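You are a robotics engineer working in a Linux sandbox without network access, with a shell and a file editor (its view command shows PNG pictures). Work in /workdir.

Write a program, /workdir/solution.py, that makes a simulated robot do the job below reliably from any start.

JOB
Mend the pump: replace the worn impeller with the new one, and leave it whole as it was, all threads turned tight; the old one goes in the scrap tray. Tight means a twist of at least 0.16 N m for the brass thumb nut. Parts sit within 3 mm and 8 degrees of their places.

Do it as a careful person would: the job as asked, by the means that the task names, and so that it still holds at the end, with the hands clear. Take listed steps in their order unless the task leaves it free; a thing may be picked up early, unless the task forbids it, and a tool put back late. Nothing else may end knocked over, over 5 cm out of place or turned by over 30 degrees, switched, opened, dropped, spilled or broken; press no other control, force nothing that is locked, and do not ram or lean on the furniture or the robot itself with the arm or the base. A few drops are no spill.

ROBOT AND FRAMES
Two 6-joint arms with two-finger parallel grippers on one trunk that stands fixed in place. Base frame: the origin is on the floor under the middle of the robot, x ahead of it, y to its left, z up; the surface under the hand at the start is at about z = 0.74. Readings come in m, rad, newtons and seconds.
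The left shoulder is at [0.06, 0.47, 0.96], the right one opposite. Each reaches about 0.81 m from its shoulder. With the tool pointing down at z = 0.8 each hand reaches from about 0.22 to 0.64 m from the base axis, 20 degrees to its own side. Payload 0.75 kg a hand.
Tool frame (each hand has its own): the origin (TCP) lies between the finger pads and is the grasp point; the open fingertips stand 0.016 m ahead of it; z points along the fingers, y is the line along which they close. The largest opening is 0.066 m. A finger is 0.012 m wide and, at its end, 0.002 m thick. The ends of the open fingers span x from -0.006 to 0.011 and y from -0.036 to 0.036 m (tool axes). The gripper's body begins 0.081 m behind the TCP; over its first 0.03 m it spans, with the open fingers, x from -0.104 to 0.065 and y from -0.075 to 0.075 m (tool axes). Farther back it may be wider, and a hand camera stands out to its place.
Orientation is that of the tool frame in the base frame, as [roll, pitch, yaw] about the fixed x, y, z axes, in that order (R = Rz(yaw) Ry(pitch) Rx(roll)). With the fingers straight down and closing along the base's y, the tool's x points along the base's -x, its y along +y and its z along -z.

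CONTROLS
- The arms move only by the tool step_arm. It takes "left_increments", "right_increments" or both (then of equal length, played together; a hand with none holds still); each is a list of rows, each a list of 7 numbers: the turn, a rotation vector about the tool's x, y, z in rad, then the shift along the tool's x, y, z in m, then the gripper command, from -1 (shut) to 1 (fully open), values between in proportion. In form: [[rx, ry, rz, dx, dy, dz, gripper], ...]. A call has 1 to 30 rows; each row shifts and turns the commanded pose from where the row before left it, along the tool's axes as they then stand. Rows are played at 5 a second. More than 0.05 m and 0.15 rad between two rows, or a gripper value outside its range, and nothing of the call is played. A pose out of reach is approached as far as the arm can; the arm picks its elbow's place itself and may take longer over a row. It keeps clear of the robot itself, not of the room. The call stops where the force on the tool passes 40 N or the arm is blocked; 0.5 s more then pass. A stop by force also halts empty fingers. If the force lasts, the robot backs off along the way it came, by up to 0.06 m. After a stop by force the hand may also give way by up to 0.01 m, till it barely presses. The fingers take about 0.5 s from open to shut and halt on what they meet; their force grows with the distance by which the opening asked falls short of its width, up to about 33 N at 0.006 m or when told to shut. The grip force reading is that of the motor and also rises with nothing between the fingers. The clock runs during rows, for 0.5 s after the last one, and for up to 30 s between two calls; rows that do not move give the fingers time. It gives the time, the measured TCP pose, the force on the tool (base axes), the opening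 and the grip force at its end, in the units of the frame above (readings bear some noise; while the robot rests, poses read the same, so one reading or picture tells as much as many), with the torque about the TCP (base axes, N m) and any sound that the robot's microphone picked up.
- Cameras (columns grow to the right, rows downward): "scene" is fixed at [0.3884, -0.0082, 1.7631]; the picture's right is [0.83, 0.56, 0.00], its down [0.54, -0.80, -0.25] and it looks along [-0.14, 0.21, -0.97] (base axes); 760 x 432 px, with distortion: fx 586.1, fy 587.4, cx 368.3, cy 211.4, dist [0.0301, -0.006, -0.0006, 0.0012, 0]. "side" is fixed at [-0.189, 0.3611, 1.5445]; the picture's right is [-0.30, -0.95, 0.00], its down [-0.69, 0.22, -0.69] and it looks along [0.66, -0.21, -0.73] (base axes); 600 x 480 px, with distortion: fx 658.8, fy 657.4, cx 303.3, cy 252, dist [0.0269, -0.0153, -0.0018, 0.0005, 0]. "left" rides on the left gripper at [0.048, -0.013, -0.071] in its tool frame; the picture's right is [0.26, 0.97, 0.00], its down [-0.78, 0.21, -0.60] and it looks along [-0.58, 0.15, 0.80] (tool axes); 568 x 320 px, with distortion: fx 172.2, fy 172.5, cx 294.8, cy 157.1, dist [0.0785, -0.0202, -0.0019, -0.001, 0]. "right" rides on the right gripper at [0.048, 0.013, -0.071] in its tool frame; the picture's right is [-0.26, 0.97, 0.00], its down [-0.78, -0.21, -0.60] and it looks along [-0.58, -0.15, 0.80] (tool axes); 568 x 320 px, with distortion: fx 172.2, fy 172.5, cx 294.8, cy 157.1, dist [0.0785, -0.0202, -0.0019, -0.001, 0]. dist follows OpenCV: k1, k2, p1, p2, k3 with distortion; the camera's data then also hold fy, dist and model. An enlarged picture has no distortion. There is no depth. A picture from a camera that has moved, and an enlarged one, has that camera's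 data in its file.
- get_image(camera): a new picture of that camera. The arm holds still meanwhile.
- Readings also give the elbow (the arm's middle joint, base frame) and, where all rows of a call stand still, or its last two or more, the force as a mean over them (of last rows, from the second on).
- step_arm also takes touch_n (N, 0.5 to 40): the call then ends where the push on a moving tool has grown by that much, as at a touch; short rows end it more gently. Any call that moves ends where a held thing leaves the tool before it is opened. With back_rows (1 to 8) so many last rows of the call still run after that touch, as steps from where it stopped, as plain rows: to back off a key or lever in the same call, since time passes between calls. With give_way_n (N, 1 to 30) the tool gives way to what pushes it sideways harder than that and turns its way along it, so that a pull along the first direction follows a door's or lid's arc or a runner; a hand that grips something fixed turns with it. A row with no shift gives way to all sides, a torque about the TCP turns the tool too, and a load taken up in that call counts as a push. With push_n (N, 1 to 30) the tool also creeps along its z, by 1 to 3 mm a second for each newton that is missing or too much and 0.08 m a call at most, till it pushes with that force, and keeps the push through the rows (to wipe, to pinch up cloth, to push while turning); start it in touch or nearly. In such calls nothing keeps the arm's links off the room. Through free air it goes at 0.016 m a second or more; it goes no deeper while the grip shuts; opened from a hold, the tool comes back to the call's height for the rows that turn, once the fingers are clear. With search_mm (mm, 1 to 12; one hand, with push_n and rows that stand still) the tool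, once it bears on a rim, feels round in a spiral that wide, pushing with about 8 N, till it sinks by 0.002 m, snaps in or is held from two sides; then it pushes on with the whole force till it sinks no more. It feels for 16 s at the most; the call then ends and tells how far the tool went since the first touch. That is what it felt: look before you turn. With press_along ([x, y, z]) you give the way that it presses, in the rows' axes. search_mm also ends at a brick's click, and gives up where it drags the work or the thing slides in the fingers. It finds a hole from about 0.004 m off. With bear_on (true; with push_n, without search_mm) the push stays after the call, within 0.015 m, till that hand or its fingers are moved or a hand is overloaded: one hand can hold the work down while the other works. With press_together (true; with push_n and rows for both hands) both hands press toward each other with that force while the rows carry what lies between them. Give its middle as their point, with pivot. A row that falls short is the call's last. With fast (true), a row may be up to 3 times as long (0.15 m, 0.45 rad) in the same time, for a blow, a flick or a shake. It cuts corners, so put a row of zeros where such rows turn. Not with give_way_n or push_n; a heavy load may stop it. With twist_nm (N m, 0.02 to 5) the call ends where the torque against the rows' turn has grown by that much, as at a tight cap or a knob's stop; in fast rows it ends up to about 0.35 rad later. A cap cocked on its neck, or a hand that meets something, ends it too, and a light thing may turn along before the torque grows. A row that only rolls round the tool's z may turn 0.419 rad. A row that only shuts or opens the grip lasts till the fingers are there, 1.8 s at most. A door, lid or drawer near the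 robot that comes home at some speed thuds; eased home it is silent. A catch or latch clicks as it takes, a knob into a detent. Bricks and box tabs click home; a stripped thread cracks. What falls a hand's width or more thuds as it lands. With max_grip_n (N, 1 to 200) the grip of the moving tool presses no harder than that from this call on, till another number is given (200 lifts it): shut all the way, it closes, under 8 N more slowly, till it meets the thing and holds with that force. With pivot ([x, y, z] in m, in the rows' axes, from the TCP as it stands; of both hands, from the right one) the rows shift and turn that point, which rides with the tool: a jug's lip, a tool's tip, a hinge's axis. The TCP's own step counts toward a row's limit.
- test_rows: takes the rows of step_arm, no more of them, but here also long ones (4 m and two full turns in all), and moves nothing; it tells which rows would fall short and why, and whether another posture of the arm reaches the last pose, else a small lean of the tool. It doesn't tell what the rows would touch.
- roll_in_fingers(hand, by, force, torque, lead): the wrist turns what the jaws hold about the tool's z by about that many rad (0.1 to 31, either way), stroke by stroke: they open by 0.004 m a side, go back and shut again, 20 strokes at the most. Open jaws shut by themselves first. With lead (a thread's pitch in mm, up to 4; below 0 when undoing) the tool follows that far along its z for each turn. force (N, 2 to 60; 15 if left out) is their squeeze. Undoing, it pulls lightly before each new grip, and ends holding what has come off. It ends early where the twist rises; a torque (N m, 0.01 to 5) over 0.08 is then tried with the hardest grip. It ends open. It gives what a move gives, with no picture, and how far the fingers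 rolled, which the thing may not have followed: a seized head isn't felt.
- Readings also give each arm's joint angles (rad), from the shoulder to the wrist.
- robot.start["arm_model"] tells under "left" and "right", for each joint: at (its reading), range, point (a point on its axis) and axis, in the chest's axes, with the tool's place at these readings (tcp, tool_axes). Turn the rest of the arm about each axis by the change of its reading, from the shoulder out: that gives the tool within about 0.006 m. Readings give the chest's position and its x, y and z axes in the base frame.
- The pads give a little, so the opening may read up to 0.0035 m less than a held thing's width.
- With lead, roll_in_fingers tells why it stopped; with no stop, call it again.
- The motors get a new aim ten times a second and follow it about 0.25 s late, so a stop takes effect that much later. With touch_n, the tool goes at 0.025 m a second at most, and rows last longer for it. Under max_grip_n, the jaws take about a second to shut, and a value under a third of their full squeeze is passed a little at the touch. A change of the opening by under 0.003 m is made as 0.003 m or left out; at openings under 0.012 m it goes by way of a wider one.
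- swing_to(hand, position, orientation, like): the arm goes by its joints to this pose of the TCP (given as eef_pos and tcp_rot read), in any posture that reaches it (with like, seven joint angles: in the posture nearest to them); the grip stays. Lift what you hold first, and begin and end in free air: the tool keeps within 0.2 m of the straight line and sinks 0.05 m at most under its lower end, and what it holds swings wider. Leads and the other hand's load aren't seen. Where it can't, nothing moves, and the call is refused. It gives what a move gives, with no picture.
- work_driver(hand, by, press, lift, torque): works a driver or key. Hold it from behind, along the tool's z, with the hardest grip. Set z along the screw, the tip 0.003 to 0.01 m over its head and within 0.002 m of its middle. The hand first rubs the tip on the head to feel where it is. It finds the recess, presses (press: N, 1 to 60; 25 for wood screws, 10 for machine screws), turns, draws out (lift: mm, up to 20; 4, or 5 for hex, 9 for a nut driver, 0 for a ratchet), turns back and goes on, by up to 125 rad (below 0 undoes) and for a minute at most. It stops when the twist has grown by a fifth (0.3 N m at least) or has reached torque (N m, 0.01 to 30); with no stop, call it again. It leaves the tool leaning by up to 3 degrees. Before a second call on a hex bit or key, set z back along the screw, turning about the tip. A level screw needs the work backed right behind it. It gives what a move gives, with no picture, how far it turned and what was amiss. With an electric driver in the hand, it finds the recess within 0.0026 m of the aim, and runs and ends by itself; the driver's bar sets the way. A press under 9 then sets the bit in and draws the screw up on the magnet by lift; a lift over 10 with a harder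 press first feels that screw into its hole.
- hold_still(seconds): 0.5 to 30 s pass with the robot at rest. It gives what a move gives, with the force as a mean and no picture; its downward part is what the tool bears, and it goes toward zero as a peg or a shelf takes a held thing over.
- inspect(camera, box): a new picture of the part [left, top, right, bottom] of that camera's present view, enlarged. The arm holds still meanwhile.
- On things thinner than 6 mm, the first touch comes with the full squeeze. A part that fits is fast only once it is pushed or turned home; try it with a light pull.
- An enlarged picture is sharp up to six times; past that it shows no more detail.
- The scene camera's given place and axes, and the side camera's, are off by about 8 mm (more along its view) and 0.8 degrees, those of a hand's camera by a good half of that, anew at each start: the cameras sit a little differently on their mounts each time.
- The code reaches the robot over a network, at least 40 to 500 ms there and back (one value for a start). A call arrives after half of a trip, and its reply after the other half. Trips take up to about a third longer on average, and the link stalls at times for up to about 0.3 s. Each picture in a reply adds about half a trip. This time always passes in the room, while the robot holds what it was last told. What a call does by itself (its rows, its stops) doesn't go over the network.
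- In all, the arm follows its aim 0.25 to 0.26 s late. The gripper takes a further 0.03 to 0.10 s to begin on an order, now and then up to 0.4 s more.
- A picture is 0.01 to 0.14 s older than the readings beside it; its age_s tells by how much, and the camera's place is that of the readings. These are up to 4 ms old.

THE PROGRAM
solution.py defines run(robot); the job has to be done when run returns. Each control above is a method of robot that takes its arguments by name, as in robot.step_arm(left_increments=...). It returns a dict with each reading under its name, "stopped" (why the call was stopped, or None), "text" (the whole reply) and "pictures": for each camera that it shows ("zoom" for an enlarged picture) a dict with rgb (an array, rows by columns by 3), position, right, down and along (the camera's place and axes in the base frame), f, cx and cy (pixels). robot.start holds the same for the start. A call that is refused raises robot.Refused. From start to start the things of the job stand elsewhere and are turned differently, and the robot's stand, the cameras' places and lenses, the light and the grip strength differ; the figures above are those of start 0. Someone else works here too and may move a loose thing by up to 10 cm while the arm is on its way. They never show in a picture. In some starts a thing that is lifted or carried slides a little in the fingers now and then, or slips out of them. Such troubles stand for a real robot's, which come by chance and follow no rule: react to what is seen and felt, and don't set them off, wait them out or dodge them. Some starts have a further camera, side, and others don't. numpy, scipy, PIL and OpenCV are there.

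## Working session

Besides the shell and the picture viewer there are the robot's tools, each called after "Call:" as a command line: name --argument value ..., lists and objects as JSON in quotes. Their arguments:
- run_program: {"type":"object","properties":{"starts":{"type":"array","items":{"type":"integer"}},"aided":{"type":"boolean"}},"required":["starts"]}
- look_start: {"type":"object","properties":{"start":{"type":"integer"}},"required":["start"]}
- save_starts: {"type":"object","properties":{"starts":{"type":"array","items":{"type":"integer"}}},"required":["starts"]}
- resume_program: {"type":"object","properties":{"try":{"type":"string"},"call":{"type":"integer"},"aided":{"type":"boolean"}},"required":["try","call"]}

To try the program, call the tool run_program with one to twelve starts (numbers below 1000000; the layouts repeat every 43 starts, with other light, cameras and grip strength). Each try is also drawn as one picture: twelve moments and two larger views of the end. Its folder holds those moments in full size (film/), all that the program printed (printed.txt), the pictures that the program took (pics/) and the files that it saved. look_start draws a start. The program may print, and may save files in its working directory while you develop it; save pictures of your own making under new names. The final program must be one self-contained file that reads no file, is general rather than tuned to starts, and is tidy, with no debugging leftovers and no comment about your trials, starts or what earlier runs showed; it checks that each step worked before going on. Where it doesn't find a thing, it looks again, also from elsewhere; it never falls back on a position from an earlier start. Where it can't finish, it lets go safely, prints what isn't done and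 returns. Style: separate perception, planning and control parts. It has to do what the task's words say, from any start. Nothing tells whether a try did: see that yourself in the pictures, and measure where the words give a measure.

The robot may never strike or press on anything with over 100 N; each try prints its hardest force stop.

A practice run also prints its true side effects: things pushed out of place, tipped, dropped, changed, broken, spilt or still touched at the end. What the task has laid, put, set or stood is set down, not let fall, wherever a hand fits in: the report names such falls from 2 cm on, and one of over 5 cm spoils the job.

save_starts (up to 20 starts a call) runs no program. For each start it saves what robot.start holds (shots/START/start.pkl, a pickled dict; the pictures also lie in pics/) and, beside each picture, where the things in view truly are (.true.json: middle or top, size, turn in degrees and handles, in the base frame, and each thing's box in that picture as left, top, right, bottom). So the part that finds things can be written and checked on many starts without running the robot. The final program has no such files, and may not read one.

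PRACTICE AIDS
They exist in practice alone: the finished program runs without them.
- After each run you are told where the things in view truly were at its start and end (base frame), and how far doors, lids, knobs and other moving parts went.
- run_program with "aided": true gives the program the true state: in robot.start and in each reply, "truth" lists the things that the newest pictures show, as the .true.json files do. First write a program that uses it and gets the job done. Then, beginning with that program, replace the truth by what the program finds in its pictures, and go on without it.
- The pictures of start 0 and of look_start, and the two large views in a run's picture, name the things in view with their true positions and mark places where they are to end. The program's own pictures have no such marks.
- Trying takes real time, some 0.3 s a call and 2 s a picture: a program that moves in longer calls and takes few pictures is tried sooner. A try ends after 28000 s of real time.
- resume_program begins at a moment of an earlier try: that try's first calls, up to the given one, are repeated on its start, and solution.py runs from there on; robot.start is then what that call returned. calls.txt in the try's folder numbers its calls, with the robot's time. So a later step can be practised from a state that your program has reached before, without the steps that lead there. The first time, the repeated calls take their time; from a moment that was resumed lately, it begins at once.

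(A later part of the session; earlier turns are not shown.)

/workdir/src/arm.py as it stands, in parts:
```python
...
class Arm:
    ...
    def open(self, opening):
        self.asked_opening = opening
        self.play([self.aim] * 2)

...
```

View /workdir/runs/036_start151/film.png

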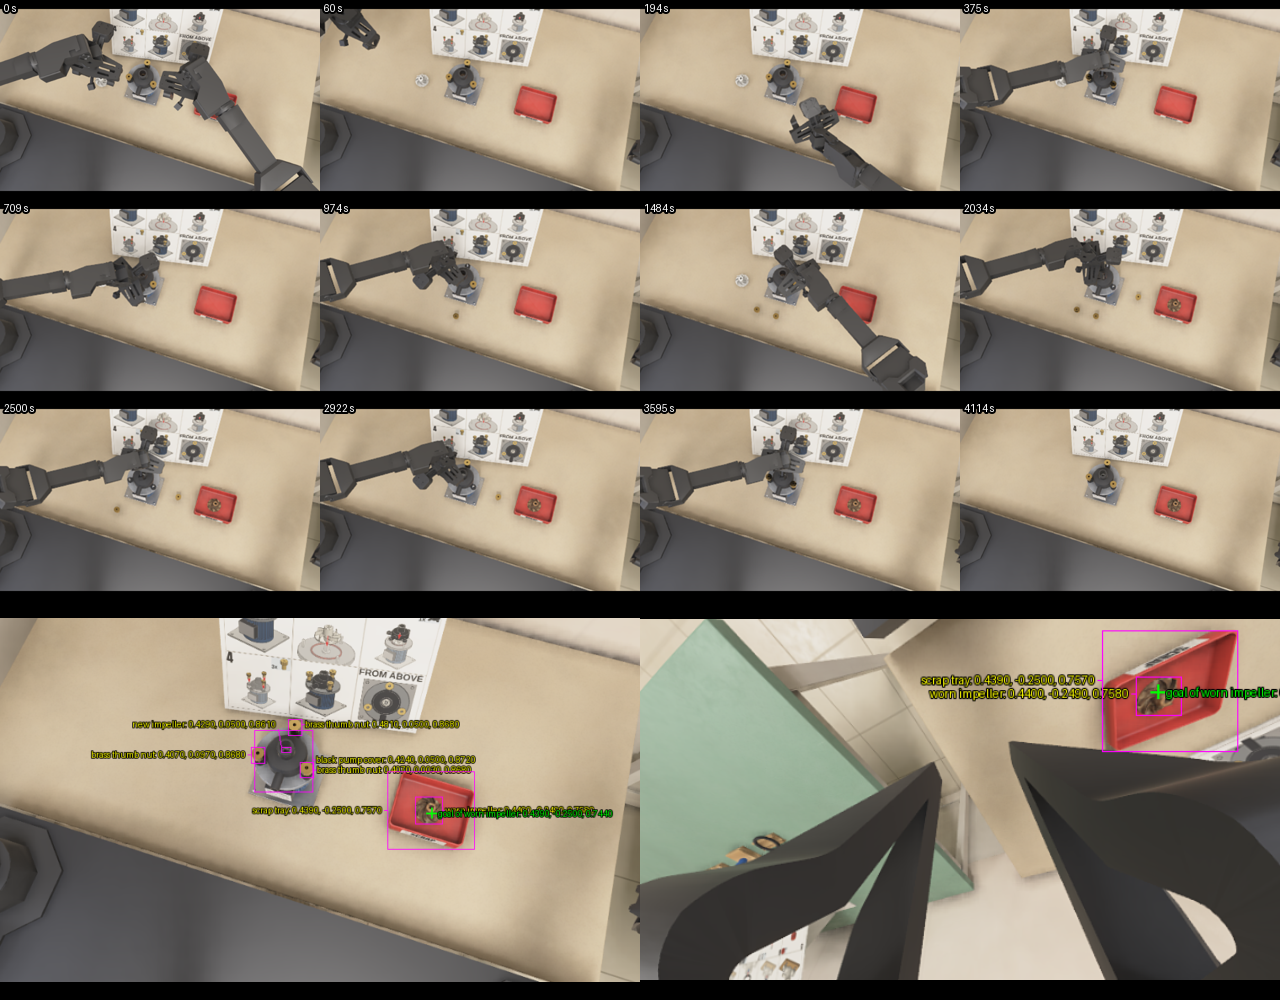

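```bash
cd /workdir && python - <<'E'
import glob,json,os,numpy as np,cv2
ev=[(132,959),(134,1244),(145,1349),(151,1006),(151,1392),(156,1259),(160,672)]
rows=[]
for s,k in ev:
    fs=sorted(glob.glob(f'runs/036_start{s}/pics/*.png'),key=lambda f:int(os.path.basename(f).split('_')[0]))
    num=[int(os.path.basename(f).split('_')[0]) for f in fs]
    i=num.index(k); j=i
    while json.load(open(fs[j][:-3]+'json'))['position'][2]>1.35: j+=1
    row=[]
    for m in (i-3,i-2,i-1,i,j,j+1):
        im=cv2.resize(cv2.imread(fs[m]),(300,170),interpolation=cv2.INTER_AREA)
        cv2.putText(im,f'{s} #{num[m]}',(4,14),0,.5,(0,255,255),1,cv2.LINE_AA); row.append(im)
    rows.append(np.hstack(row))
cv2.imwrite('tmp/searches.png',np.vstack(rows))
E
```

```text
(no output)
```

View /workdir/tmp/searches.png

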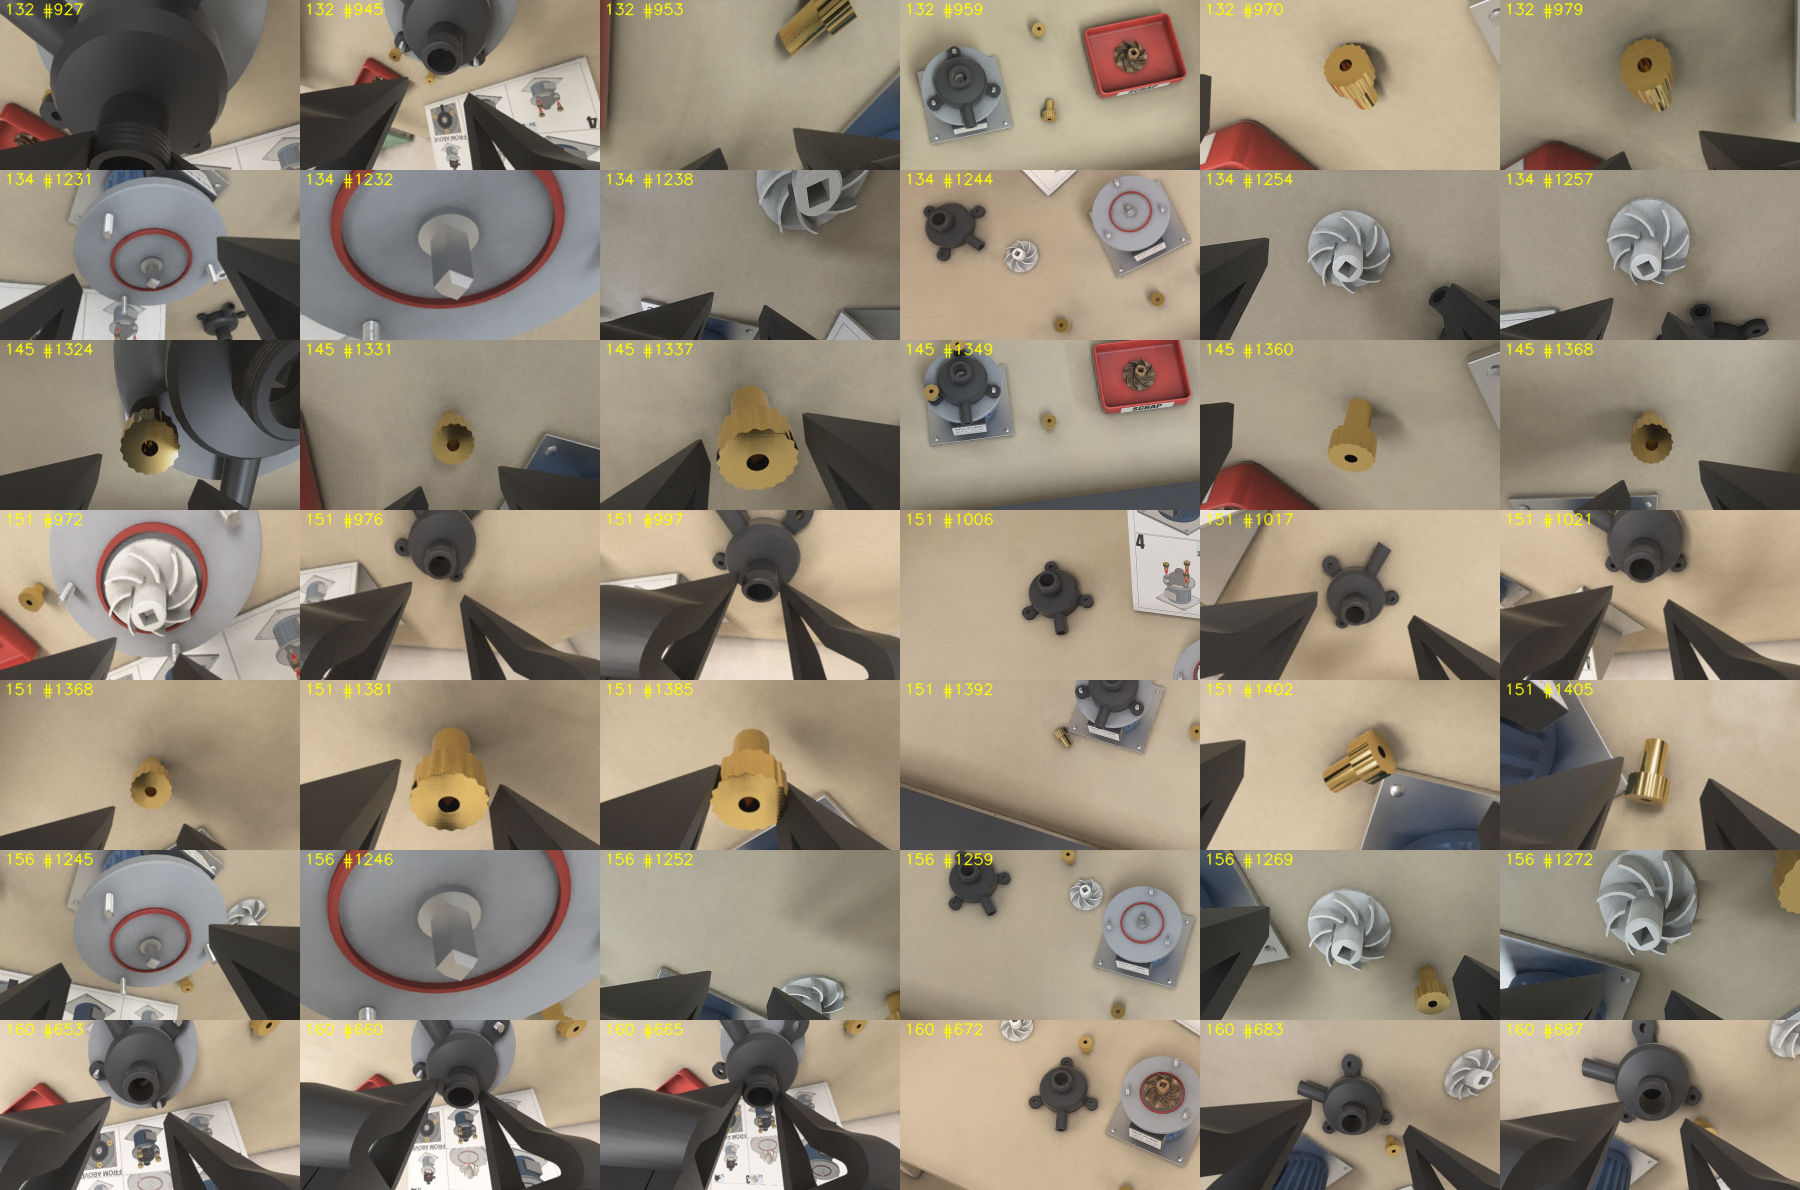

